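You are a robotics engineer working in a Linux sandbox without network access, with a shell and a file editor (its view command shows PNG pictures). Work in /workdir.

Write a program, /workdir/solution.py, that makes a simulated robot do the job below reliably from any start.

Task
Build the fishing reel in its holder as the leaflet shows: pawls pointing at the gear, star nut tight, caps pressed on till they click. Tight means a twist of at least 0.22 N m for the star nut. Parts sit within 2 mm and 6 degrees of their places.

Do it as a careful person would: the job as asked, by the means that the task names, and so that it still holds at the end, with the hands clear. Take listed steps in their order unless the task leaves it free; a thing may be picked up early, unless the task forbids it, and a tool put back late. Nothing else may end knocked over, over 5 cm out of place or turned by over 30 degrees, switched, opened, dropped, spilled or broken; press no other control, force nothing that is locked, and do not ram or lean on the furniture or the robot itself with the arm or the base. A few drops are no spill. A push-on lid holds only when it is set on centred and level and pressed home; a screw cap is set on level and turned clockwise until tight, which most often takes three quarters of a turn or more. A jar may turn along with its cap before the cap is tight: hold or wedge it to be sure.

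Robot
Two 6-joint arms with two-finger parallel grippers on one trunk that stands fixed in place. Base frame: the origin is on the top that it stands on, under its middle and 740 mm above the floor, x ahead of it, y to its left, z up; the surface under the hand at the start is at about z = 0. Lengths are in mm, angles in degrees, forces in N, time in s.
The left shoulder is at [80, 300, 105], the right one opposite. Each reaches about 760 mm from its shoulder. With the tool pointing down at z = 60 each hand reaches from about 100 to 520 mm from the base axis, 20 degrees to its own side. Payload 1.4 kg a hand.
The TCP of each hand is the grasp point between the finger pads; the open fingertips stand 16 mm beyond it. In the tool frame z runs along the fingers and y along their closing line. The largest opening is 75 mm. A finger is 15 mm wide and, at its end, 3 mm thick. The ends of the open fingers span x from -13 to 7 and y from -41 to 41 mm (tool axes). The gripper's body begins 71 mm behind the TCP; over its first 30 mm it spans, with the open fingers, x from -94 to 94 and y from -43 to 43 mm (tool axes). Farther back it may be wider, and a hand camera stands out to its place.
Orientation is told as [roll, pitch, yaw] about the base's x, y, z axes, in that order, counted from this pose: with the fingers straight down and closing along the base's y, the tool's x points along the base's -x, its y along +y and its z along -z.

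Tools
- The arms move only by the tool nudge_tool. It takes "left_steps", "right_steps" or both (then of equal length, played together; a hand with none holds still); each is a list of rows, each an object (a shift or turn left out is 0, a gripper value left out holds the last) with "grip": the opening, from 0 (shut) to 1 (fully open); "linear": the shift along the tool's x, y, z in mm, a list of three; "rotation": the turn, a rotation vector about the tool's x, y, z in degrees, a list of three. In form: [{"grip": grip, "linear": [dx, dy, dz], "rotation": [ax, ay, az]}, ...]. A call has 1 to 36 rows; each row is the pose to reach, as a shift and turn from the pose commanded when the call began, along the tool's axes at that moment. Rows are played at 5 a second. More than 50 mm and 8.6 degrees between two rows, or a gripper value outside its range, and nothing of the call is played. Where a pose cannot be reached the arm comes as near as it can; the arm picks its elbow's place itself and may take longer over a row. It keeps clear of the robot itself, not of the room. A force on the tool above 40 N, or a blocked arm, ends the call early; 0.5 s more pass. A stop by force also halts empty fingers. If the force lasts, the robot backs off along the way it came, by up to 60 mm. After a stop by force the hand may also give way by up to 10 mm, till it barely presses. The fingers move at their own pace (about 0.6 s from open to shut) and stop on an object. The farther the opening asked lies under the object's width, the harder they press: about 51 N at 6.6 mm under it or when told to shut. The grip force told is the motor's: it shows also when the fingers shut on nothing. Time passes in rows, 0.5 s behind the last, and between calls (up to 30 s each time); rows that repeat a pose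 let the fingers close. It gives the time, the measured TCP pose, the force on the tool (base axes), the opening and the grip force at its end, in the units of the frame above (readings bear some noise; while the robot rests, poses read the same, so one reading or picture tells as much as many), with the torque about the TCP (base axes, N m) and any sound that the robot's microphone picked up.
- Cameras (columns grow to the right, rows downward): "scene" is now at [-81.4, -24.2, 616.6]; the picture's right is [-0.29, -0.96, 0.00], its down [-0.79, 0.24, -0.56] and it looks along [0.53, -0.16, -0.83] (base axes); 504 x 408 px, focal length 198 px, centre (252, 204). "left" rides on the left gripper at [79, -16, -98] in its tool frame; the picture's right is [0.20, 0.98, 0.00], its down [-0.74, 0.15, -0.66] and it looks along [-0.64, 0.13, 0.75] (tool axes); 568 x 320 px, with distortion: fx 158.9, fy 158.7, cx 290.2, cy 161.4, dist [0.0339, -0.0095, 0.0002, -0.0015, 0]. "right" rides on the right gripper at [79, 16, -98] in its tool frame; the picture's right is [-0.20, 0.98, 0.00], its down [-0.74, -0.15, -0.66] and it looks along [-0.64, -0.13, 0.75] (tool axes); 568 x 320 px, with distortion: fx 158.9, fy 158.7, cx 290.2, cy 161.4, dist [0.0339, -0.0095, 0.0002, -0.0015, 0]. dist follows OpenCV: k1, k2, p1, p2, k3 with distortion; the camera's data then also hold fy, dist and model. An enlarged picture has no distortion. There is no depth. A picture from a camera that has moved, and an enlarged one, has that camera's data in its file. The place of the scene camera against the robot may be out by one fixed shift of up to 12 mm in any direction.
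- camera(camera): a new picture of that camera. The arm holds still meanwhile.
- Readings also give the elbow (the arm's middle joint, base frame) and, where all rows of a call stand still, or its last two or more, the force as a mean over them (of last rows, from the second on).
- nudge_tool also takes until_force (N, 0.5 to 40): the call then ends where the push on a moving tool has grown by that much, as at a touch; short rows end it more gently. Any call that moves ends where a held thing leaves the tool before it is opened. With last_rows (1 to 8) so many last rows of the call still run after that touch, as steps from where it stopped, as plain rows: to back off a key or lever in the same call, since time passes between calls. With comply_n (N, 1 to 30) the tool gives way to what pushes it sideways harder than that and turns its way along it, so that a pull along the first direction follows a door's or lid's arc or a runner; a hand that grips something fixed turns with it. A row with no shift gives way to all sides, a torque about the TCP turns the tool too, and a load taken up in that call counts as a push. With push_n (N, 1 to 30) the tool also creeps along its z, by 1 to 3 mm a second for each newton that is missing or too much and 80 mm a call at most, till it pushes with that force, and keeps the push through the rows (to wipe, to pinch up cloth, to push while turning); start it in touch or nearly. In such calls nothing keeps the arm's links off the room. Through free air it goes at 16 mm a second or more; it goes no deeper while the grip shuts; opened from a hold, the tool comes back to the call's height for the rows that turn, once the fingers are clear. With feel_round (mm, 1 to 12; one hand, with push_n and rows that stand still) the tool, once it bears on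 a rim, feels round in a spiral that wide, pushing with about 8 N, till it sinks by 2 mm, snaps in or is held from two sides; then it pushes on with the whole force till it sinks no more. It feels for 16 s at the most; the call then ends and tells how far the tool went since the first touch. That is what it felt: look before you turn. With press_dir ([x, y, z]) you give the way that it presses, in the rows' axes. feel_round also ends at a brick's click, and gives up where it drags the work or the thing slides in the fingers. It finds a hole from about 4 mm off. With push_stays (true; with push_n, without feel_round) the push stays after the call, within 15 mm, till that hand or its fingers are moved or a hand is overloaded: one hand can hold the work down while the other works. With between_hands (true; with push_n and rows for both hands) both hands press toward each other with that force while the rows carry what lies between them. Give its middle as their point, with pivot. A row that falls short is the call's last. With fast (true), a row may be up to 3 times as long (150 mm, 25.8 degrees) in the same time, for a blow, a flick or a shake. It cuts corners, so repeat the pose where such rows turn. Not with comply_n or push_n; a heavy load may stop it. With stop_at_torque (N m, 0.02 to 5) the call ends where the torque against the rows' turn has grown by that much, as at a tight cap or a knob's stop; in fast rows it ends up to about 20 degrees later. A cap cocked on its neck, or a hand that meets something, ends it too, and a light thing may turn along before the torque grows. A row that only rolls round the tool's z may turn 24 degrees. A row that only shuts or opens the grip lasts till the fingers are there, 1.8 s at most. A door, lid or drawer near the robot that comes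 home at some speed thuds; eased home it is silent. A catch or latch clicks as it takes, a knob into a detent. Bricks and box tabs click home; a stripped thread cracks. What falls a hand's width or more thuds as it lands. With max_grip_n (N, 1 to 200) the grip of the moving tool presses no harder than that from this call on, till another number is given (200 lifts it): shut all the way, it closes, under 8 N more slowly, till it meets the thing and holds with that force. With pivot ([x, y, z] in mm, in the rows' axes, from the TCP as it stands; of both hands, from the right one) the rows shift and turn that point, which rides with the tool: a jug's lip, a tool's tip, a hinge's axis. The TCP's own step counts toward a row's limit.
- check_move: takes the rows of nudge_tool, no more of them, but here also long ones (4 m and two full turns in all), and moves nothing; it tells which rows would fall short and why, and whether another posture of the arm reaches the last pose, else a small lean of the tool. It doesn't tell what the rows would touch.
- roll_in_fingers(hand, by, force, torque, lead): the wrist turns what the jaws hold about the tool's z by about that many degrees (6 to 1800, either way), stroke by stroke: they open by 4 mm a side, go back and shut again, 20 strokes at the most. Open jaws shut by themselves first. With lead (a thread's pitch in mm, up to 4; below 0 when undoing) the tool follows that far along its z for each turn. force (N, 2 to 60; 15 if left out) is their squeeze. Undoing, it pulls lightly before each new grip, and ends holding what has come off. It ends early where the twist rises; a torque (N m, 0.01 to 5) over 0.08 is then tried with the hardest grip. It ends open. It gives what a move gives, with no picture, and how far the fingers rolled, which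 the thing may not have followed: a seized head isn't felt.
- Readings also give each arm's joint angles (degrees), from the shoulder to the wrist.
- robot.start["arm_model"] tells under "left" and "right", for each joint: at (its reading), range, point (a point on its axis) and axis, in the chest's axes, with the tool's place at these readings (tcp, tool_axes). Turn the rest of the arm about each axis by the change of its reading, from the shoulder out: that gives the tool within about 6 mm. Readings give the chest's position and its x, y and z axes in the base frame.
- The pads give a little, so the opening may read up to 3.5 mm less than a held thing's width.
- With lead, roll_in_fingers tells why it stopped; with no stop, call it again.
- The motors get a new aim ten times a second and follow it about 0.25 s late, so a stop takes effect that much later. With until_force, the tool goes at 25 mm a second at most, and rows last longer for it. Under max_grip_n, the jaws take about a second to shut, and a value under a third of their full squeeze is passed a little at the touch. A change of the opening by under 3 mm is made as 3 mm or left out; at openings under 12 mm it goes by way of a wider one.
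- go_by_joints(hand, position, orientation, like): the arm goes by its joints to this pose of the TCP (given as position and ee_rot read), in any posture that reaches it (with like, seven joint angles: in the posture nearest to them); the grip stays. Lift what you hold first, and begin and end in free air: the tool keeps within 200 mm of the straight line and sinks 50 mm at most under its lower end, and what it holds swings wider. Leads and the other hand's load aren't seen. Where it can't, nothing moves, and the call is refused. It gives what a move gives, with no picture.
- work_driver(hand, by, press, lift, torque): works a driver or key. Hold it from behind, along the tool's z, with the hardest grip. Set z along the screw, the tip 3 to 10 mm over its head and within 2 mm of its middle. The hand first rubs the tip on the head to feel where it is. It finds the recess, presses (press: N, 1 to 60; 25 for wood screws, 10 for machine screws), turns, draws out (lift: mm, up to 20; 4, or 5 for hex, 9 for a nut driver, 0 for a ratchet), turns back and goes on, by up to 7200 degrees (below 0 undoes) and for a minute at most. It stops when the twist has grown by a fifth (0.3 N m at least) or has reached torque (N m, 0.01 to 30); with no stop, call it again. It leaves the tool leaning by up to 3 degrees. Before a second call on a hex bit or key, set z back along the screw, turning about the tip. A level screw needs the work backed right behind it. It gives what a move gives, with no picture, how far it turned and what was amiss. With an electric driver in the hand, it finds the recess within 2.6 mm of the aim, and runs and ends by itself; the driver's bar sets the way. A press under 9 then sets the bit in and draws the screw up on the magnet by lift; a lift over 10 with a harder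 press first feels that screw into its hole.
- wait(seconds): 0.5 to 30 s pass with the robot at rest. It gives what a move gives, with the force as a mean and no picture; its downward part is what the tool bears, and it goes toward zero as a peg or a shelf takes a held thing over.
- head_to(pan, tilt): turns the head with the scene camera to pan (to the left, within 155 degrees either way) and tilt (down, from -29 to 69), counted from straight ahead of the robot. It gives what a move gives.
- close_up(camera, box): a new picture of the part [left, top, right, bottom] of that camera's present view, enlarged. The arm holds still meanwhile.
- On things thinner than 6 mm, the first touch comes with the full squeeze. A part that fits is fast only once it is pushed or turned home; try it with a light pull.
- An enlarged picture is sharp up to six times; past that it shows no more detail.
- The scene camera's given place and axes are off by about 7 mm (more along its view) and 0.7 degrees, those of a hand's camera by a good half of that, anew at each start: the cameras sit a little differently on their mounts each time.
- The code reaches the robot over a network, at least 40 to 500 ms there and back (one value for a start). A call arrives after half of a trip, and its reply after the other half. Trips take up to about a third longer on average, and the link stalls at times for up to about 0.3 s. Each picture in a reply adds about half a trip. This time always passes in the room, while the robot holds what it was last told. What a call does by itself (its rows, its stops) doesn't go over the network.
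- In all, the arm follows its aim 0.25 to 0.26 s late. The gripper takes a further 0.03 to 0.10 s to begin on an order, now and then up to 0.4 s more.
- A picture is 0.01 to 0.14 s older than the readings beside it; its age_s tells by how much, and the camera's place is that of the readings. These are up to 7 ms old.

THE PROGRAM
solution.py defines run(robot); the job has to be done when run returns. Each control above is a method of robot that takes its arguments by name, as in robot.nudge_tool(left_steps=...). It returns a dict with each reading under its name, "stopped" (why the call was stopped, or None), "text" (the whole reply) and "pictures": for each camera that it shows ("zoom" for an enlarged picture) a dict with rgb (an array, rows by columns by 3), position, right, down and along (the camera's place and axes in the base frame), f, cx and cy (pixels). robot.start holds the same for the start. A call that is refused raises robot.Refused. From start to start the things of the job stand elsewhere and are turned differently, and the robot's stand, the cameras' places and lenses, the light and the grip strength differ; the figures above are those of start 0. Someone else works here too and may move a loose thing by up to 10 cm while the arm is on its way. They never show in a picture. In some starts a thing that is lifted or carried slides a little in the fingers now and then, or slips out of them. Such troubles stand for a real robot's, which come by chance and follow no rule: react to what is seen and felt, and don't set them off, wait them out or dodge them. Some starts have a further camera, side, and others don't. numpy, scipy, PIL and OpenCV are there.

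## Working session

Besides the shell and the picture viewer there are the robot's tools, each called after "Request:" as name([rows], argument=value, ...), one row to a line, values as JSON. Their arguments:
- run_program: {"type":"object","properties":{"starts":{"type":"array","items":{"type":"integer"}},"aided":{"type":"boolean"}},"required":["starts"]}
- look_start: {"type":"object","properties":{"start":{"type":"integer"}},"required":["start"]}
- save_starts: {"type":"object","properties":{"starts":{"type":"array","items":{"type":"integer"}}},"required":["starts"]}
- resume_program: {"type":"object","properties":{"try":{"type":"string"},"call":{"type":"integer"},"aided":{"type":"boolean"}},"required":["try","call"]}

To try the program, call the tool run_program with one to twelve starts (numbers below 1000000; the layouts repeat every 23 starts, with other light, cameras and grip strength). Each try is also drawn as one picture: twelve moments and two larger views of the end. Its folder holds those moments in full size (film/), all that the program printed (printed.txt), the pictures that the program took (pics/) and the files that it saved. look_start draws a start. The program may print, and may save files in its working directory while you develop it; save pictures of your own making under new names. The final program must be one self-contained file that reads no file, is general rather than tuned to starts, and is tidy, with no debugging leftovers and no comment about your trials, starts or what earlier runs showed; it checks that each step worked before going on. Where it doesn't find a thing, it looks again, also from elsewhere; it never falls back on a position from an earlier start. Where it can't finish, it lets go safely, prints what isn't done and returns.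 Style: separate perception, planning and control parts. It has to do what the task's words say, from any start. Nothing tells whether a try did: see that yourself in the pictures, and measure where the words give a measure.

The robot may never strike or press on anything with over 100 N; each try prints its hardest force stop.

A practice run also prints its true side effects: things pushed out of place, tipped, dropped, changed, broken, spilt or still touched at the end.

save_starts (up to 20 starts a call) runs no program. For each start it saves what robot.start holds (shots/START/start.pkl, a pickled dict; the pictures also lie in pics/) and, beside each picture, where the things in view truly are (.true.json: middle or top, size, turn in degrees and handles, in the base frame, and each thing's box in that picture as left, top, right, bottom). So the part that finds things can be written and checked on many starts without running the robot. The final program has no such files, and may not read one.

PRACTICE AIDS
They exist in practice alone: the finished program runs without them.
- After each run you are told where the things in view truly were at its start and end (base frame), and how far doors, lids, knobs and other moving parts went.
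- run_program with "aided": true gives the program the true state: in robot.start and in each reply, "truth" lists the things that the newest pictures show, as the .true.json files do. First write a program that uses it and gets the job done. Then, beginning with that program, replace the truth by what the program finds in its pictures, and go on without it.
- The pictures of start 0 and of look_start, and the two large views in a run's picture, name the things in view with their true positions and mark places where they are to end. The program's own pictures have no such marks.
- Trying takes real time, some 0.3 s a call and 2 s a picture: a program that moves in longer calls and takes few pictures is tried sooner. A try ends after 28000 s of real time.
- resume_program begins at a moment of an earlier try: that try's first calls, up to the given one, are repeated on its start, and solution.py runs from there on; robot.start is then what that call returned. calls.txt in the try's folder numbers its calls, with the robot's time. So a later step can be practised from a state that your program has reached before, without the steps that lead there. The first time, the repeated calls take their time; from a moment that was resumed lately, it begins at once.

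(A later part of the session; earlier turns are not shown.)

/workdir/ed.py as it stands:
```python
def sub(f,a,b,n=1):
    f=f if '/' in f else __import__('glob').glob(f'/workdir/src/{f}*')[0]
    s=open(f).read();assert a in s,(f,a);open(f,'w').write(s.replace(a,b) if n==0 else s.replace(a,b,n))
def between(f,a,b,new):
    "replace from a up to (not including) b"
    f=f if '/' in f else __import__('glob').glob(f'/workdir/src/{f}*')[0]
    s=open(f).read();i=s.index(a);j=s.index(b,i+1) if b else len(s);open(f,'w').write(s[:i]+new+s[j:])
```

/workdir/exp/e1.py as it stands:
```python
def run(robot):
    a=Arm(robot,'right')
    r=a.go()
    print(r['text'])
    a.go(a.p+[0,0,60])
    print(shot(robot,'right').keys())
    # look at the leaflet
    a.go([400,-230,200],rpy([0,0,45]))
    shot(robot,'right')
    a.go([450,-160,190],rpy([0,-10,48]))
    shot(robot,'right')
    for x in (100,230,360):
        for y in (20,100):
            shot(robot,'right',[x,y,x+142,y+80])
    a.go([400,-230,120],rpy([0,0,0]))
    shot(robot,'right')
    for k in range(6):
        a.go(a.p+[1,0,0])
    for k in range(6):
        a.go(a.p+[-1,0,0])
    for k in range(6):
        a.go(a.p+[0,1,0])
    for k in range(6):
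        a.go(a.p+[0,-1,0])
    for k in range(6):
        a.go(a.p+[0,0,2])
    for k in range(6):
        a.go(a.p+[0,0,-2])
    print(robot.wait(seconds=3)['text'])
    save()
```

```bash
cd /workdir && cat src/42_scene.py src/45_hand_eye.py
```

```text
# ======================================================================================================
# Perception: what is known of the table
# ======================================================================================================

LOOSE, HELD, FITTED, STANDING = "loose", "held", "fitted", "standing"
CELL = 10.0
CELLS = np.dstack(np.meshgrid(np.arange(-400, 1150, CELL), np.arange(-1150, 1150, CELL), [0.0]))
CLUTTER_HEIGHT = 115.0
SURE = 0.4


class Thing:
    """A thing with its pose, how far off that may be, whether it may have been turned, and how well each kind suits it."""

    def __init__(self, kind, pose, merits=None, unsure=5.0):
        self.kind, self.pose, self.merits, self.unsure = kind, pose, merits or {kind.upright: 1.0}, unsure
        self.turned = True
        self.state = STANDING if kind in (LEAFLET, HOLDER, REST) else LOOSE

    @property
    def merit(self):
        return self.merits[self.kind.upright]

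    @property
    def placed(self):
        return self.kind.shape, self.pose

    @property
    def middle(self):
        return self.pose.p + self.pose.axis * min(self.kind.shape.height / 2, 20.0)

    def doubt(self):
        self.merits[self.kind.upright] = min(self.merit, SURE - 0.05)


class Scene:
    """The things on the table, specks that weren't recognised, and the cells that show bare table or something unknown.

    Parts of a kind that was lost from sight may have fallen over.
    """

    def __init__(self):
        self.things, self.specks, self.lost = [], [], set()
        self.bare = np.zeros(CELLS.shape[:2], bool)
        self.foreign = np.zeros(CELLS.shape[:2], bool)
        self.searched = np.zeros(CELLS.shape[:2], bool)
        self.on_table = np.zeros(CELLS.shape[:2], bool)
        self.clutter = np.zeros((0, 3))

    @property
    def small_kinds(self):
        return SMALL_KINDS + tuple(kind for kind in FALLEN_KINDS if kind.upright in self.lost) + (REST,) * (WASHER in self.lost)

    @property
    def resting_washers(self):
        return [washer for washer in self.loose(WASHER) if washer.pose.p[2] > REST_TOP / 2]

    def all_of(self, kind, state=None):
        found = [thing for thing in self.things if thing.kind.upright is kind.upright and state in (None, thing.state)]
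        return sorted(found, key=lambda thing: -thing.merit)

    def one(self, kind, state=None):
        return next(iter(self.all_of(kind, state)), None)

    def loose(self, kind):
        return [thing for thing in self.all_of(kind) if thing.state in (LOOSE, STANDING)]

    def might_be(self, kind):
        """The small loose things that may have been taken for something else than a kind, the likeliest first."""
        found = [thing for thing in self.things if thing.state == LOOSE and thing.kind not in LARGE_KINDS
                 and (thing.merit < 0.5 or thing.merits.get(kind, 0.0) > 0.5 * thing.merit)]
        return sorted(found, key=lambda thing: thing.merit - thing.merits.get(kind, 0.0))

    def near(self, point, reach, but=()):
        return [thing for thing in self.things if thing.state != HELD and thing not in but
                and norm(flat(thing.pose.p - point)) < reach + thing.kind.shape.radius]

    def neighbours(self, thing):
        """The shapes, with their poses, that may hide a part of a thing."""
        return [other.placed for other in self.near(thing.pose.p, 100, [thing]) if other.kind is not LEAFLET]

    def take_in(self, sighting, unsure, trusted):
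        """Notes a sighting. A trusted one replaces what was thought to be there; else the better one stays."""
        kind, place = sighting.kind, sighting.pose.p
        thing = Thing(kind, Pose(flat(place) + sighting.height * UP, rot_z(sighting.pose.yaw)), sighting.merits, unsure)

        def is_rival(other):
            if other.kind is kind and kind in (LEAFLET, *LARGE_KINDS):
                return True
            if other.kind in (LEAFLET, HOLDER) or {kind, other.kind} == {REST, WASHER} and other not in self.resting_washers:
                return False
            return ((other.kind in LARGE_KINDS) == (kind in LARGE_KINDS) and kind is not LEAFLET
                    and norm(flat(other.pose.p - place)) < 0.7 * (other.kind.shape.radius + kind.shape.radius) + unsure)

        rivals = [other for other in self.things if other.state in (LOOSE, STANDING) and is_rival(other)]
        if trusted:
            thing.merits[kind.upright] = max([thing.merit] + [other.merit for other in rivals if other.kind is kind])
        found = [thing]
        if kind is REST_WITH_WASHER:
            found = [Thing(part, thing.pose.raised(z), {part: thing.merit}, unsure) for part, z in ((REST, 0), (WASHER, REST_TOP))]
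        if trusted or all(other.merit < thing.merit for other in rivals):
            self.things = [other for other in self.things if other not in rivals] + found
        return found[-1]

    def drop_absent(self, finder, but=()):
        """Forgets loose things whose place a view shows as bare table."""
        for thing in [thing for thing in self.things if (thing.state == LOOSE or thing.kind is REST) and thing not in but]:
            ring = thing.pose.raised(min(thing.kind.shape.height, 16.0))(0.7 * thing.kind.shape.radius * round_directions(12))
            points = np.concatenate([ring, thing.pose(thing.kind.shape.corners[::7])])
            if np.mean(finder.from_above(points) == TABLE) > 0.95:
                self.things.remove(thing)

    def survey(self, view):
        """Takes in a view of the scene camera."""
        finder = Finder(set_on_feet(view))
        finder.colours[other_green(view, finder.colours == TABLE)] = PLAIN
        finder.explain(FEET, Pose(), 4)
        self.drop_absent(finder)
        for kind in (LEAFLET, *LARGE_KINDS):
            known = self.one(kind)
            if not known or known.state == LOOSE or kind is LEAFLET or known.state == STANDING and known.merit < 0.6:
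                sighting = finder.leaflet() if kind is LEAFLET else finder.large(kind, (300, 0), 750)
                if sighting and sighting.merit > 0.25:
                    self.take_in(sighting, 4.0, kind is LEAFLET and sighting.merit > 0.75)
            if self.one(kind):
                finder.explain(*self.one(kind).placed, 6)
        for thing in self.things:
            if thing.state == FITTED:
                finder.explain(*thing.placed, 6)
        for sighting in finder.small(self.small_kinds, within_reach):
            self.take_in(sighting, 4.0, False)
        colours = finder.from_above(CELLS)
        self.bare |= colours == TABLE
        self.searched |= ndimage.binary_erosion(colours == TABLE, np.ones((3, 3)))
        self.foreign |= (colours != UNSEEN) & (finder.view.sample(finder.explained, finder.view.project(CELLS)) == 0)
        self.map_clutter()
        specks = [finder.view.on_plane(middle, 4) for middle, _ in finder.blobs()]
        self.specks += [speck for speck in specks if within_reach(speck) and (self.on_table & ~self.unknown)[cell_of(speck)]]

    def least_searched(self, likeliest):
        """The place with the most table around it where a part may have been missed, rather near some point; or None."""
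        open_cells = self.on_table & ~self.searched & within_reach(CELLS)
        for shape, pose in [(FEET, Pose())] + [thing.placed for thing in self.things if thing.state != HELD]:
            open_cells &= (shape.distances(pose.inverse()(CELLS.reshape(-1, 3))) > 15).reshape(open_cells.shape)
        weights = np.where(self.unknown, 0.05, 1.0) * open_cells
        density = cv2.GaussianBlur(weights, (0, 0), 60 / CELL) * open_cells
        ranks = density * (density > 0.002) * np.exp(-np.linalg.norm(CELLS - likeliest, axis=2) / 100)
        return CELLS.reshape(-1, 3)[ranks.argmax()] if ranks.any() else None

    def map_clutter(self):
        """Unknown things count as boxes that stand on the cells where no table was seen, also where they may hide its rim."""
        labels, _ = ndimage.label(ndimage.binary_opening(self.bare, iterations=2))
        table = np.zeros(self.bare.shape, np.uint8)
        main = labels == 1 + np.argmax(np.bincount(labels.ravel(), minlength=2)[1:])
        if main.any():
            cv2.fillConvexPoly(table, cv2.convexHull(np.argwhere(main)[:, ::-1].astype(np.int32)), 1)
        self.on_table = ndimage.binary_erosion(table, iterations=2)
        beyond = ndimage.binary_dilation(table, iterations=25) & (CELLS[..., 0] > 160)
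        unknown = self.foreign & ~self.bare & (self.on_table | beyond) & within_reach(CELLS)
        for shape, pose in [(FEET, Pose())] + [thing.placed for thing in self.things if thing.state != HELD]:
            unknown &= (shape.distances(pose.inverse()(CELLS.reshape(-1, 3))) > 25).reshape(unknown.shape)
        self.unknown = unknown = ndimage.binary_opening(unknown, np.ones((4, 4)))
        self.things = [thing for thing in self.things if thing.merit > 0.5 or thing.state != LOOSE or thing.kind in LARGE_KINDS
                       or ndimage.binary_erosion(~unknown & self.on_table, iterations=1)[cell_of(thing.pose.p)]]
        rim = CELLS[ndimage.binary_dilation(unknown, iterations=2) & ~ndimage.binary_dilation(unknown)]
        self.clutter = np.concatenate([CELLS[ndimage.binary_dilation(unknown)] + CLUTTER_HEIGHT * UP]
                                      + [rim + z * UP for z in np.linspace(5, CLUTTER_HEIGHT, 8)])


def cell_of(points):
    index = np.round((np.asarray(points)[..., :2] - CELLS[0, 0, :2]) / CELL).astype(int)
    index = np.clip(index, 0, np.array(CELLS.shape[1::-1]) - 1)
    return index[..., 1], index[..., 0]


def within_reach(point):
    x, y = point[..., 0], point[..., 1]
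    return (np.hypot(x - 60, np.abs(y) - 300) < 880) & (x > 0.6 * np.abs(y) - 400)

# ======================================================================================================
# Perception: where a hand truly is, and what its camera sees
# ======================================================================================================

JOINT_ERRORS = np.array([0.35, 0.35, 0.4, 2.8, 1.8, 1.6])
ERROR_DRIFT = np.array([0.04, 0.06, 0.06, 0.3, 0.2, 0.2, 0.8, 0.8, 1.0])
STRAY = np.array([0.4, 0.4, 0.4, 0.7, 0.5, 0.5, 5.0, 5.0, 5.0])
GOOD_FIT = 0.4


class Posture:
    """An arm's joint readings, and a running estimate of how far the true joints and the true tool are off them.

    The tool's position is read rightly where the arm starts; its orientation isn't.
    """

    def __init__(self, side, start):
        self.linkage = Linkage(side)
        self.read = self.gap = None
        self.shunned = []
        self.note(start)
        effect = np.vstack([np.eye(6), -self.linkage.twist(self.read, self.linkage.tool(self.read).p)[:3]]) * JOINT_ERRORS
        self.errors, self.covariance = np.zeros(9), effect @ effect.T + np.diag((1.5 * ERROR_DRIFT) ** 2)

    def note(self, reply):
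        side = self.linkage.side
        roll, pitch, yaw = reply[side + "_ee_rot"]
        read = self.linkage.solve(Pose(reply[side + "_position"], rot_z(yaw) @ rot_y(pitch) @ rot_x(roll) @ TOOL_DOWN))[0]
        if self.read is not None:
            change = np.abs(read - self.read).max()
            self.covariance = self.covariance + np.diag(ERROR_DRIFT ** 2) * min(change / 60 + 0.02 * (change > 0.1), 1.0)
        self.read, self.gap = read, float(reply[side + "_finger_gap"])

    @property
    def tool(self):
        return self.tool_at(self.read)

    def tool_at(self, read):
        return self.linkage.tool(read + self.errors[:6]).shifted(self.errors[6:])

    def nearest_joints(self, tool):
        """The readings that bring the tool nearest to a pose, and how much room they have to the arm's limits."""
        joints, short = self.linkage.solve(tool.shifted(-self.errors[6:]))
        joints = joints - self.errors[:6]
        room = min((joints - LOWEST_JOINTS).min(), (HIGHEST_JOINTS - joints).min(), joints[2] - FOREARM_BEND, min(-2 * short, 1.5 - short))
        return np.clip(joints, LOWEST_JOINTS + 1, HIGHEST_JOINTS - 1), room

    def shun(self, *readings):
        """Notes joint readings that the arm didn't get to or past."""
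        self.shunned += [self.linkage.tool(read) for read in readings]

    def effect_at(self, point):
        return np.hstack([self.linkage.twist(self.read + self.errors[:6], point), np.eye(6)[:, :3]])

    def unsure_at(self, point):
        effect = self.effect_at(point)[:2]
        return math.sqrt(np.linalg.eigvalsh(effect @ self.covariance @ effect.T)[-1])

    def felt(self, point, height):
        """Takes in that a point of the hand touches something at a known height."""
        effect = self.effect_at(point)[2]
        gain = self.covariance @ effect / (effect @ self.covariance @ effect + 0.3 ** 2)
        self.errors = self.errors + gain * (height - point[2])
        self.covariance = self.covariance - np.outer(gain, effect @ self.covariance)

    def blockers(self):
        """The arm, for views of other cameras."""
        return [(Shape(self.linkage.links(self.read + self.errors[:6])), Pose()), (hand_shape(round(self.gap)), self.tool),
                (camera_shape(self.linkage.sign), self.tool)]


class HandEye:
    """A hand's camera. Its views are told in the tool's frame."""

    def __init__(self, robot, posture):
        self.posture = posture
        self.camera = Camera(robot, posture.linkage.side)
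        self.mount = posture.tool.inverse() @ self.camera.told

    def view(self, points, zoom):
        """A view of some points of the base frame, or None if they are out of sight."""
        pictures = self.camera.take(self.posture.tool @ self.mount, points, zoom)
        if not pictures:
            return None
        return View.stitched(pictures, self.mount, [(hand_shape(round(self.posture.gap, 1)), Pose())])

    def calibrate(self):
        """Finds the camera's true place on the hand from the fingertips in its picture; tells if it could."""
        hand = hand_shape(round(self.posture.gap, 1))
        view = self.view(self.posture.tool([(x, y, z) for x, z in ((0, 25), (0, -25)) for y in (-55, 55)]), 3.0)
        view.blockers = []
        doubt = Doubt(spread(8, 0.4), about=self.mount.p)
        poses = [Pose(depth * self.mount.axis) for depth in range(-20, 21, 4)]
        coarse = view.shrunk(0.5)
        fits = [refine([coarse], hand, pose, Pose(), doubt)
                for pose in slide_search(coarse, hand, poses, 15, keep=5, in_plane=False)]
        if not fits:
            return False
        fit = refine([view], hand, max(fits, key=lambda fit: fit.score).pose, Pose(), doubt, widths=(2, 1.2, 1), spacing=3)
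        if fit.score > 0.4:
            self.mount = fit.pose.inverse() @ self.mount
        return fit.score > 0.4

    def follow(self, view, thing, others=(), least=0.3, play=None, yaw_play=3.0, finest=8.0, astray=False, shape=None):
        """Finds a known thing in a view, by its own shape or another, and returns its pose in the tool's frame or None.

        This corrects both the thing's place and the idea of where the hand is, which may have gone astray.
        """
        shape, posture = shape or thing.kind.shape, self.posture
        covariance = posture.covariance + astray * np.diag(STRAY ** 2)
        world = view.moved(posture.tool)
        middle, general, in_depth = sight_errors(world, shape, thing.pose, others)
        about, effect = thing.pose.inverse()(middle), posture.effect_at(middle)
        play = max(thing.unsure, 1.0) if play is None else play
        own = spread((play, play, 0.01), (0.01, 0.01, 40.0 if shape.marks and thing.turned else yaw_play))
        total = effect @ covariance @ effect.T + own + general
        reach = np.clip(2 + 3 * math.sqrt(np.linalg.eigvalsh(total[:3, :3])[-1]), 4, 30 if astray else 45)
        total += in_depth
        turns = np.arange(-2 * yaw_play, 2 * yaw_play + 1, 6.0) if thing.kind.period and yaw_play > 5 else [0.0]
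        ray, depths = unit(middle - world.pose.p), np.arange(-15, 16, 5.0) if astray else [0.0]
        poses = [thing.pose.turned(rot_z(turn)).shifted(depth * ray) for turn in turns for depth in depths]
        fit = locate(world, shape, poses, reach, Doubt(total, about), others, thing.pose, finest, thing.turned, not astray)
        off = np.concatenate([fit.pose(about) - middle, rotation_vector(fit.pose.R @ thing.pose.R.T)])
        pull = np.linalg.solve(total, off)
        if fit.score < least or fit.count < 15 or off @ pull > 80 * fit.score ** 2:
            return None
        if reach > 10 and thing.kind not in LARGE_KINDS and painted_share(world, thing.kind, fit.pose) < 0.5:
            return None
        seen_at = posture.tool.inverse() @ fit.pose
        gain = covariance @ effect.T @ np.linalg.inv(total)
        posture.errors = posture.errors - gain @ off
        posture.covariance = covariance - gain @ (total - np.linalg.inv(fit.information)) @ gain.T
        moved = own @ pull
        thing.pose = thing.pose.turned(rot_z(moved[5]), middle).shifted(flat(moved))
        thing.unsure = min(thing.unsure, max(2.0, posture.unsure_at(thing.middle)))
        thing.turned &= shape is not thing.kind.shape
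        return seen_at

    def insist(self, view, thing, others, least=0.3, **options):
        """Follows a thing; before a poor fit is taken, a good one is looked for farther off."""
        for bar, astray in ((GOOD_FIT, False), (GOOD_FIT, True), (least, False)):
            if seen_at := self.follow(view, thing, others, bar, astray=astray, **options):
                return seen_at
        return None

    def look_round(self, scene, point, reach):
        """Brings the scene up to date around a point: finds the known things again, and notes new ones."""
        zoom = float(np.clip(norm(self.posture.tool(self.mount.p) - point) / reach, 2.5, 4.5))
        view = self.view([point + share * reach * way for way in round_directions(12) for share in (0.1, 0.6, 1)], zoom)
        if view is None:
            return []
        self.clear_cells(scene, view, point, reach)
        world = view.moved(self.posture.tool)
        seen = [thing for thing in scene.near(point, reach) if thing.kind is not LEAFLET and thing.state != FITTED
                and len(world.outline(*thing.placed)[0]) > 6]
        poses = {}
        for thing in sorted(seen, key=lambda thing: (thing.kind not in LARGE_KINDS, -thing.merit)):
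            others = [other.placed for other in scene.near(thing.pose.p, 120, [thing]) if other.unsure < 3]
            if thing.kind in (HOLDER, PLATE) and norm(flat(thing.pose.p - point)) < 40 and not scene.one(PLATE, FITTED):
                thing.pose = right_way_round(world, thing.kind, thing.pose, others)
            if thing.kind in LARGE_KINDS or thing.merit >= SURE:
                poses[thing] = self.follow(view, thing, others, 0.35 if thing.kind in LARGE_KINDS else 0.5, finest=4.0)
        confirmed = [thing for thing in poses if poses[thing]]
        finder = Finder(view.moved(self.posture.tool))
        finder.explain(FEET, Pose(), 8)
        for thing in scene.near(point, reach + 200):
            if thing.kind is REST and any(washer not in confirmed for washer in scene.resting_washers):
                continue
            if thing in confirmed:
                finder.explain(thing.kind.shape, self.posture.tool @ poses[thing], 2)
            elif thing.state != LOOSE and thing.kind is not REST or thing.kind in LARGE_KINDS and thing not in seen:
                finder.explain(*thing.placed, 8)
        scene.drop_absent(finder, confirmed)
        for kind in LARGE_KINDS:
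            if scene.one(kind) in [None] + [thing for thing in seen if thing not in confirmed and thing.state == LOOSE]:
                sighting = finder.large(kind, point, reach)
                if sighting and sighting.merit > 0.3:
                    confirmed.append(self.take_in(scene, sighting))
                    finder.explain(kind.shape, sighting.pose)
        for sighting in finder.small(scene.small_kinds, lambda place: norm(flat(place - point)) < reach + 20):
            confirmed.append(self.take_in(scene, sighting))
        scene.map_clutter()
        return confirmed

    def look_on_top(self, scene, base, kind):
        """Notes a part of a kind that lies on a large thing, or on what is built on that."""
        view = self.view(base.middle + 95 * round_directions(12), 3.0)
        pile = [base] + [thing for thing in scene.near(base.pose.p, 90) if thing.state == FITTED]
        if view and self.insist(view, base, [thing.placed for thing in pile[1:]], 0.25, play=base.unsure):
            world, others = view.moved(self.posture.tool), [thing.placed for thing in pile]
            found = [find_on_top(world, kind, thing, others) for thing in pile if thing.kind in SHELVES]
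            best = max(filter(None, found), key=lambda sighting: sighting.merit, default=None)
            if best and best.merit >= SURE:
                self.take_in(scene, best)

    def take_in(self, scene, sighting):
        return scene.take_in(sighting, math.hypot(2.0, self.posture.unsure_at(sighting.pose.p)), True)

    def clear_cells(self, scene, view, point, reach):
        colours = Finder(view.moved(self.posture.tool)).from_above(CELLS)
        near = np.hypot(*(CELLS - point)[..., :2].transpose(2, 0, 1)) < reach + 50
        scene.bare |= ndimage.binary_erosion(colours == TABLE, iterations=2) & near & scene.on_table

    def seated(self, kind, place, rise, others):
        """Fits a thing that sits on a pin, at its place or somewhere above it."""
        shape, heights = kind.shape, np.arange(-2, rise + 1, 2.0)
        view = self.view([place.p + z * UP for z in (0, shape.height + rise)], 4.5 if shape.radius < 30 else 2.0)
        if view is None:
            return Fit(place, 0.0, 0.0)
        view = view.moved(self.posture.tool).around(np.concatenate([place.raised(z)(shape.corners) for z in (-2, rise)]), 5, 5.0)
        doubt = Doubt(spread((0.6, 0.6, 2), (1, 1, 8)))
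        turns = {NUT: (0, -15, 15, 30), PAWL: (0, -20, 20)}.get(kind, (0,))
        poses = [place.raised(z).turned(rot_z(turn)) for z in heights for turn in turns]
        fits = [refine([view], shape, pose, pose, doubt, others, (4.0, 2.0, 1.2), 4.0) for pose in poses]
        best = max(fits, key=lambda fit: fit.score * math.sqrt(fit.count))
        if best.score < 0.5:
            best.score *= painted_share(view, kind, best.pose)
        return best

    def held(self, view, kind, expected, shift, turn, others):
        """Fits a thing between the fingers. Its doubt is told along the hand's way, the closing line and its own axis."""
        way = unit(np.cross([0, 1, 0], expected.axis))
        axes = np.array([way, np.cross(expected.axis, way), expected.axis]).T
        about, own = expected.inverse()([0, 0, 10]), spread(shift, turn, axes)
        total = own + sight_errors(view, kind.shape, expected, others)[2]
        fit = locate(view, kind.shape, [expected], 2 + 2 * max(shift), Doubt(total, about), others, expected, 8.0)
        off = np.concatenate([fit.pose(about) - expected(about), rotation_vector(fit.pose.R @ expected.R.T)])
        moved = own @ np.linalg.solve(total, off)
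        return Fit(expected.turned(rotation(moved[3:]), expected(about)).shifted(moved[:3]), fit.score, fit.count)
```

```bash
cd /workdir && cat src/40_finding.py; cat e1.py | head -5
```

```text
# ======================================================================================================
# Perception: finding the things on the table
# ======================================================================================================

TABLE, BLUE, RED, WARM, DARK, PLAIN, UNSEEN = range(7)
TABLE_GREEN = np.array([102.0, 128.0, 96.0], np.float32)
PAINTS = {name: np.array([0, *weights, 0], np.float32) for name, weights in {
    "blue": (1, 0, 0, 0.3, 0.3), "red": (0, 1, 0.2, 0.3, 0.3), "brass": (0, 0.3, 1, 0.7, 0.7),
    "steel": (0.2, 0, 0.7, 0.9, 1), "sealed": (1, 0, 0.7, 0.9, 1), "black": (0.2, 0, 0.2, 1, 0.8),
    "ivory": (0, 0, 1, 0.3, 0.9), "wood": (0, 0.4, 1, 0.3, 0.3), "paper": (0.2, 0.5, 0.5, 0, 1)}.items()}
ON_TABLE = Doubt(spread((30, 30, 2), (0.3, 0.3, 20)))


def hues(view):
    """A view's colours without their cast, and how far each pixel's hue lies along and across that of the table."""
    smooth = cv2.GaussianBlur(view.rgb.astype(np.float32), (0, 0), 1.0) + 6
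    coarse = smooth[::4, ::4]
    ground = view.on_plane(np.dstack(np.meshgrid(*(np.arange(0, n, 4) for n in view.size))), 0)
    green = (coarse[..., 1] > np.maximum(1.06 * coarse[..., 0], 1.03 * coarse[..., 2])) & (coarse[..., 1] > 35)
    green &= view.filled[::4, ::4] & (np.hypot(ground[..., 0] - 250, ground[..., 1]) < 700)
    if green.sum() > 50:
        smooth *= TABLE_GREEN / np.median(coarse[green], 0)
    usual = np.log(TABLE_GREEN[[0, 2]] / TABLE_GREEN[1])
    hue = np.log(smooth[..., ::2] / smooth[..., 1:2]) / (usual @ usual)
    return smooth, hue @ usual, hue @ np.array([usual[1], -usual[0]])


def other_green(view, green):
    """Of the green pixels of a view, the wide areas whose green isn't that of the table."""
    _, along, across = hues(view)
    brighter = cv2.blur(((along - 2.5 * across - 1.95) * green).astype(np.float32), (21, 21)) > 0.001
    return green & (cv2.morphologyEx(brighter.astype(np.uint8), cv2.MORPH_OPEN, np.ones((41, 41), np.uint8)) > 0)


def sort_colours(view):
    """Tells for each pixel whether it shows the green table, and if not, roughly which colour it has."""
    smooth, along, across = hues(view)
    red, green, blue = cv2.split(smooth)
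    washed_out = green > 1.5 * cv2.blur(green, (41, 41))
    table = (along > np.where(washed_out, 0.9, 0.38)) & (along < 2.5) & (np.abs(across) < 0.3 + 0.15 * along)
    tests = [~view.filled, table, (blue > 1.25 * red) & (blue > 1.05 * green),
             (red > 1.25 * green) & (red - green > 2.5 * (green - blue)) & (red > 45),
             smooth.max(2) < 58, (red > 1.3 * blue) & (red > 0.9 * green)]
    return np.select(tests, [UNSEEN, TABLE, BLUE, RED, DARK, WARM], PLAIN).astype(np.uint8)


def painted_share(view, kind, pose):
    """How well the colours fit that a view shows where a thing would be."""
    part = view.around(pose(kind.shape.corners), 50, 2.0)
    colours = sort_colours(part)[silhouette(part, kind.shape, pose) > 0]
    colours = colours[(colours != TABLE) & (colours != UNSEEN)]
    return float(PAINTS[kind.paint][colours].mean()) if len(colours) else 0.0


def silhouette(view, shape, pose, margin=0.0, gap=0.0, mask=None):
    """The pixels that a shape covers, with a margin in pixels and a gap in mm around it."""
    mask = np.zeros(view.filled.shape, np.uint8) if mask is None else mask
    for piece in shape.pieces:
        points = pose(piece)
        points = points[(points - view.pose.p) @ view.pose.axis > 10]
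        if len(points) > 2:
            hull = cv2.convexHull(np.round(np.clip(view.project(points), -20000, 20000)).astype(np.int32))
            cv2.fillConvexPoly(mask, hull, 1)
            border = margin + gap * view.f / max(norm(points.mean(0) - view.pose.p), 80.0)
            if border:
                cv2.polylines(mask, [hull], True, 1, 2 * math.ceil(border))
    return mask


def set_on_feet(view):
    """Corrects the place of a scene camera by the robot's own feet in its picture."""
    coarse, fine = (view.around(FEET.corners, 70, finest) for finest in (0.6, 1.5))
    doubt = Doubt(spread(12, 0.8), about=view.pose.p)
    tries = slide_search(coarse, FEET, [Pose()], 70, slack=1.5)
    fits = [refine([coarse], FEET, pose, Pose(), doubt, widths=(4, 2, 1.2)) for pose in tries]
    if fits:
        fit = refine([fine], FEET, max(fits, key=lambda fit: fit.score).pose, Pose(), doubt, widths=(2, 1.2))
        if fit.score > 0.4 and fit.count > 40:
            return view.seen_from(fit.pose.inverse() @ view.pose)
    return view


def best_turn(view, shape, pose, others):
    """The turn about its own axis that lays a shape's marks on the most edges."""
    def suits(turn):
        turned = pose @ Pose(R=rot_z(turn))
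        _, pixels, normals, weights = view.outline(shape.marks, turned, 4.0, [(shape, turned), *others])
        if len(pixels) < 6:
            return 0.0
        return weights @ match_edges(*view.edge_peaks(pixels, normals, 4), 0 * weights, 1.8)[1] / (weights.sum() + 10)
    return max(np.arange(-90, 90, 2.5), key=lambda turn: suits(turn) + 0.03 * (turn == 0))


def covered(view, shape, pose, patch):
    """Which pixels of a patch a shape covers."""
    part = view.around(pose(shape.corners), 2)
    inside = patch + part.centre - view.centre
    return part.contains(inside) & (part.sample(silhouette(part, shape, pose, 1.5), inside) > 0)


def locate(view, shape, poses, reach, doubt, others=(), expected=None, finest=3.0, any_turn=False, in_plane=True):
    """The best fit of a shape near some poses: first on a coarse copy of the view, then on finer ones."""
    corners = np.concatenate([pose(shape.corners) for pose in poses[::1 + len(poses) // 6]])
    scale = min(1.6, 50 / shape.radius) * (2 if reach < 8 or not in_plane and shape.radius > 30 else 1)
    coarse, fine = (view.around(corners, reach + 4, k) for k in (scale, min(finest, 45 * finest / shape.radius)))
    keep = 12 if not in_plane else 3 if len(poses) > 1 or expected is not None else 1
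    tries = slide_search(coarse, shape, poses, reach, others, keep, 1.0 if shape.radius < 30 else 2.0, in_plane)
    fits = [refine([coarse], shape, pose, expected or pose, doubt, others, (2.5, 1.5, 1.0), 3.0) for pose in tries]
    if not fits:
        return Fit(poses[0], 0.0, 0.0)
    best = max(fits, key=lambda fit: fit.score * math.sqrt(fit.count)).pose
    turn = Pose(R=rot_z(best_turn(coarse, shape, best, others) if any_turn and shape.marks else 0))
    best, expected = best @ turn, (expected or best) @ turn
    if fine.f > 3 * coarse.f:
        best = refine([fine.shrunk(math.sqrt(coarse.f / fine.f))], shape, best, expected, doubt, others, (2.5, 1.5), 3.0).pose
    return refine([fine], shape, best, expected, doubt, others, (2.0, 1.4, 1.0), 3.0)


def place_upright(view, kind, point, reach, others=(), yaws=None):
    yaws = kind.yaws(min(20.0, 800 / kind.shape.radius)) if yaws is None else yaws
    return locate(view, kind.shape, [Pose(point, rot_z(yaw)) for yaw in yaws], reach, ON_TABLE, others, any_turn=True)


def place_over(view, kind, patch, point, others, finest=3.0):
    """Fits a kind near a point so that it covers a patch of pixels: how well that is borne out, and the fit."""
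    shape, poses = kind.shape, []
    for yaw in kind.yaws(10):
        pose = Pose(point, rot_z(yaw))
        middle = pose(shape.cloud.mean(0))
        poses.append(pose.shifted(view.on_plane(patch.mean(0), middle[2]) - middle))
    poses.sort(key=lambda pose: -covered(view, shape, pose, patch).mean())
    searches = [([pose], 5) for pose in poses[:12]] + [(poses, 5 + shape.radius)]
    fits = [locate(view, shape, *search, ON_TABLE, others, finest=finest) for search in searches]
    ranks = [fit.score * fit.count ** 0.25 * covered(view, shape, fit.pose, patch).mean() for fit in fits]
    return max(ranks), fits[np.argmax(ranks)]


def best_lie(view, thing, others):
    """Of all the ways that a part may stand or lie, the kind and the fit that a close view bears out best."""
    finder = Finder(view)
    near = silhouette(view, *thing.placed, gap=6.0) > 0
    patch = np.argwhere(near & (PAINTS[thing.kind.paint][finder.colours] > 0.6))[:, ::-1]
    if len(patch) < 12:
        return thing.kind, Fit(thing.pose, 0.0, 0.0)
    fits = {kind: place_over(view, kind, patch, thing.pose.p, others, 6.0) for kind in lies_of(thing.kind)}
    kind = max(fits, key=lambda kind: fits[kind][0])
    return kind, fits[kind][1]


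def find_on_top(view, kind, shelf, others):
    """Looks for a part on top of a large thing, clear of some others; returns the best sighting or None."""
    height = shelf.pose.p[2] + SHELVES[shelf.kind]

    def off_shelf(points):
        return shelf.kind.shape.distances(shelf.pose.inverse()(points))

    def rests(shape, pose):
        return (off_shelf(pose.p[None])[0] < 1 and hidden_share(shape, pose.raised(0.5), pose.p + 2000 * UP, others) < 0.15
                and hidden_share(shape, pose.raised(0.5), view.pose.p, others) < 0.5
                and all(norm(place.p - pose.p) > 5 for _, place in others))

    spots = shelf.pose([(x, y, SHELVES[shelf.kind]) for x, y in itertools.product(range(-75, 90, 30), repeat=2)])
    spots = spots[(off_shelf(spots) < 15) & view.contains(view.project(spots))]
    fits = [(lie, place_upright(view, lie, spot, 22, others)) for lie in lies_of(kind) for spot in spots]
    found = [Sighting({lie: (fit.score * painted_share(view, lie, fit.pose), fit.pose)}, height) for lie, fit in fits
             if fit.score > 0.3 and fit.count > 25 and rests(lie.shape, fit.pose.raised(height - fit.pose.p[2]))]
    return max(found, key=lambda sighting: sighting.merit, default=None)


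def right_way_round(view, kind, pose, others):
    """A thing's pose, or another one if the thing suits the view clearly better when it is turned."""
    kept, turned = (place_upright(view, kind, pose.p, 25, others, yaws) for yaws in ([pose.yaw], None))
    better = turned.score > kept.score + 0.04 and abs(wrap(turned.pose.yaw - pose.yaw)) > 8
    return Pose(flat(turned.pose.p), rot_z(turned.pose.yaw)) if better else pose


class Sighting:
    """Something seen on a surface at some height: for each kind that it might be, how well that suits (0 to 1) and a pose."""

    def __init__(self, guesses, height=0.0):
        ranked, self.height = sorted(guesses, key=lambda kind: guesses[kind][0]), height
        self.kind, self.merits = ranked[-1], {kind.upright: guesses[kind][0] for kind in ranked}
        self.merit, self.pose = guesses[self.kind]


class Finder:
    """Explains a view thing by thing, the large ones first."""

    def __init__(self, view):
        self.view, self.colours = view, sort_colours(view)
        self.explained = np.zeros(view.filled.shape, np.uint8)
        self.known = []
        for shape, pose in view.blockers:
            self.colours[silhouette(view, shape, pose, 0.012 * view.f) > 0] = UNSEEN

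    def explain(self, shape, pose, gap=2.0):
        silhouette(self.view, shape, pose, 1.5, gap, self.explained)
        self.known.append((shape, pose))

    def from_above(self, grid):
        """The colours that points show."""
        pixels = self.view.project(grid)
        return np.where(self.view.contains(pixels) & ((grid - self.view.pose.p) @ self.view.pose.axis > 1),
                        self.view.sample(self.colours, pixels), UNSEEN)

    def paint_share(self, kind, pose):
        colours = self.colours[(silhouette(self.view, kind.shape, pose) > 0) & (self.explained == 0)]
        colours = colours[(colours != TABLE) & (colours != UNSEEN)]
        return float(PAINTS[kind.paint][colours].mean()) if len(colours) else 0.0

    def judge(self, kind, fit):
        """How well a fit suits, by its edges, its colours and how much of it is seen."""
        top = fit.pose.raised(min(kind.shape.height, 16.0))(0.6 * kind.shape.radius * round_directions(12))
        seen = np.mean(self.from_above(top) != UNSEEN)
        return Sighting({kind: (fit.score * self.paint_share(kind, fit.pose) * min(1.0, 0.3 + seen), fit.pose)})

    def leaflet(self):
        """Looks for a leaning white board with table in front of it."""
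        def rows(across):
            return np.array([(x, -97 + share * (97 + LEAFLET_TOP), 265 * share) for x in across for share in shares(4)[:, 0]])
        face, beside = rows(np.linspace(-195, 195, 7)), rows((-230, 230))
        front = np.array([(x, -112, 0) for x in np.linspace(-195, 195, 7)])
        places = np.array(list(itertools.product(range(100, 1000, 20), range(-700, 700, 20), [0])), float)
        best = (0.0, places[0], 0)
        for yaw in range(-170, 0, 5):
            near = places[np.mean(self.from_above(places[:, None] + front @ rot_z(-yaw)) == TABLE, 1) > 0.25]
            near = near[PAINTS["paper"][self.from_above(near[:, None] + face[::4] @ rot_z(-yaw))].mean(1) > 0.2]
            on, off = (PAINTS["paper"][self.from_above(near[:, None] + points @ rot_z(-yaw))].mean(1)
                       for points in (face, beside))
            merit = on - 0.3 * off + 0.3 * np.mean(self.from_above(near[:, None] + front @ rot_z(-yaw)) == TABLE, 1)
            if len(near) and merit.max() > best[0]:
                best = (float(merit.max()), near[merit.argmax()], yaw)
        fit = place_upright(self.view, LEAFLET, best[1], 35, yaws=best[2] + np.arange(-6, 7, 2))
        return Sighting({LEAFLET: (fit.score * min(best[0], 1.0), fit.pose)})

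    def large(self, kind, middle, reach):
        """Looks for a large thing by its colour and then by its outline."""
        radius = LARGE_KINDS[kind]
        steps = np.arange(-reach - 2 * radius, reach + 2 * radius, 4.0)
        grid = np.dstack(np.meshgrid(middle[0] + steps, middle[1] + steps, [min(kind.shape.height, 16.0)]))
        colours = self.from_above(grid)
        paint = np.where(self.view.sample(self.explained, self.view.project(grid)), 0, PAINTS[kind.paint][colours])
        inner, outer = (cv2.GaussianBlur(paint, (0, 0), k * radius / 4) for k in (0.45, 1.1))
        merit = (inner - 0.6 * outer) * (cv2.GaussianBlur((colours == TABLE).astype(np.float32), (0, 0), radius / 4) > 0.15)
        tops = np.argwhere((merit == ndimage.maximum_filter(merit, int(radius / 4))) & (merit > 0.18))
        tops = sorted(tops, key=lambda top: -merit[top[0], top[1]])[:4]
        fits = [place_upright(self.view, kind, flat(grid[row, column]), 0.6 * radius, self.known) for row, column in tops]
        return max((self.judge(kind, fit) for fit in fits), key=lambda found: found.merit, default=None)

    def blobs(self):
        """Unexplained patches of a small part's size that have table around them: middle and pixels of each."""
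        foreign = (self.colours != TABLE) & (self.colours != UNSEEN) & (self.explained == 0)
        foreign = cv2.morphologyEx(foreign.astype(np.uint8), cv2.MORPH_CLOSE, np.ones((3, 3), np.uint8))
        _, labels, boxes, middles = cv2.connectedComponentsWithStats(foreign)
        found = []
        for label in 1 + np.flatnonzero(boxes[1:, 4] > 12):
            left, top, width, height, area = boxes[label]
            point = self.view.on_plane(middles[label], 8)
            scale = self.view.scale(point)
            if not 30 < area / scale ** 2 < 4500 or max(width, height) > 130 * scale or norm(point) > 1100:
                continue
            circle = middles[label] + (0.6 * max(width, height) + 3 * scale) * round_directions(24)[:, :2]
            around = self.view.sample(self.colours, circle)
            if np.mean(around == TABLE) > 0.3 and np.mean(around == UNSEEN) < 0.2:
                pixels = np.argwhere(labels[top:top + height, left:left + width] == label)[:, ::-1] + [left, top]
                found.append((middles[label], pixels))
        return sorted(found, key=lambda blob: -len(blob[1]))

    def identify(self, pixels, kinds):
        """Tries each kind on a patch."""
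        guesses = {}
        for kind in kinds:
            paint = float(PAINTS[kind.paint][self.view.sample(self.colours, pixels)].mean())
            point = self.view.on_plane(pixels.mean(0), 0.75 * kind.shape.height)
            scale = self.view.scale(point)
            span = np.ptp(pixels, axis=0).max() / scale
            if paint < 0.35 or span < 0.7 * kind.shape.radius:
                continue
            others = [(shape, pose) for shape, pose in self.known if norm(pose.p - point) < shape.radius + 2 * shape.height]
            if kind is kind.upright:
                fit = place_upright(self.view, kind, flat(point), 6 + 0.3 * span, others)
            else:
                fit = place_over(self.view, kind, pixels, flat(point), others)[1]
            inside = covered(self.view, kind.shape, fit.pose, pixels)
            if inside.any() and fit.count > 8:
                paint = float(PAINTS[kind.paint][self.view.sample(self.colours, pixels[inside])].mean())
                guesses[kind] = (fit.score * paint * inside.mean() ** 0.5, fit.pose)
        return Sighting(guesses) if guesses else None

    def small(self, kinds, wanted=lambda point: True):
        """All small things at places that are wanted."""
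        found, tried = [], set()
        for _ in range(2):
            for middle, pixels in self.blobs():
                pixels = pixels[self.view.sample(self.explained, pixels) == 0]
                mark = (len(pixels), *np.round(middle))
                if mark not in tried and len(pixels) > 12 and wanted(self.view.on_plane(middle, 8)):
                    tried.add(mark)
                    sighting = self.identify(pixels, kinds)
                    if sighting and sighting.merit > 0.3:
                        found.append(sighting)
                        self.explain(sighting.kind.shape, sighting.pose)
        return found
from ed import *
between('40','def sort_colours(view):','    washed_out = ','''def hues(view):
    """A view's colours without their cast, and how far each pixel's hue lies along and across that of the table."""
    smooth = cv2.GaussianBlur(view.rgb.astype(np.float32), (0, 0), 1.0) + 6
    coarse = smooth[::4, ::4]
```

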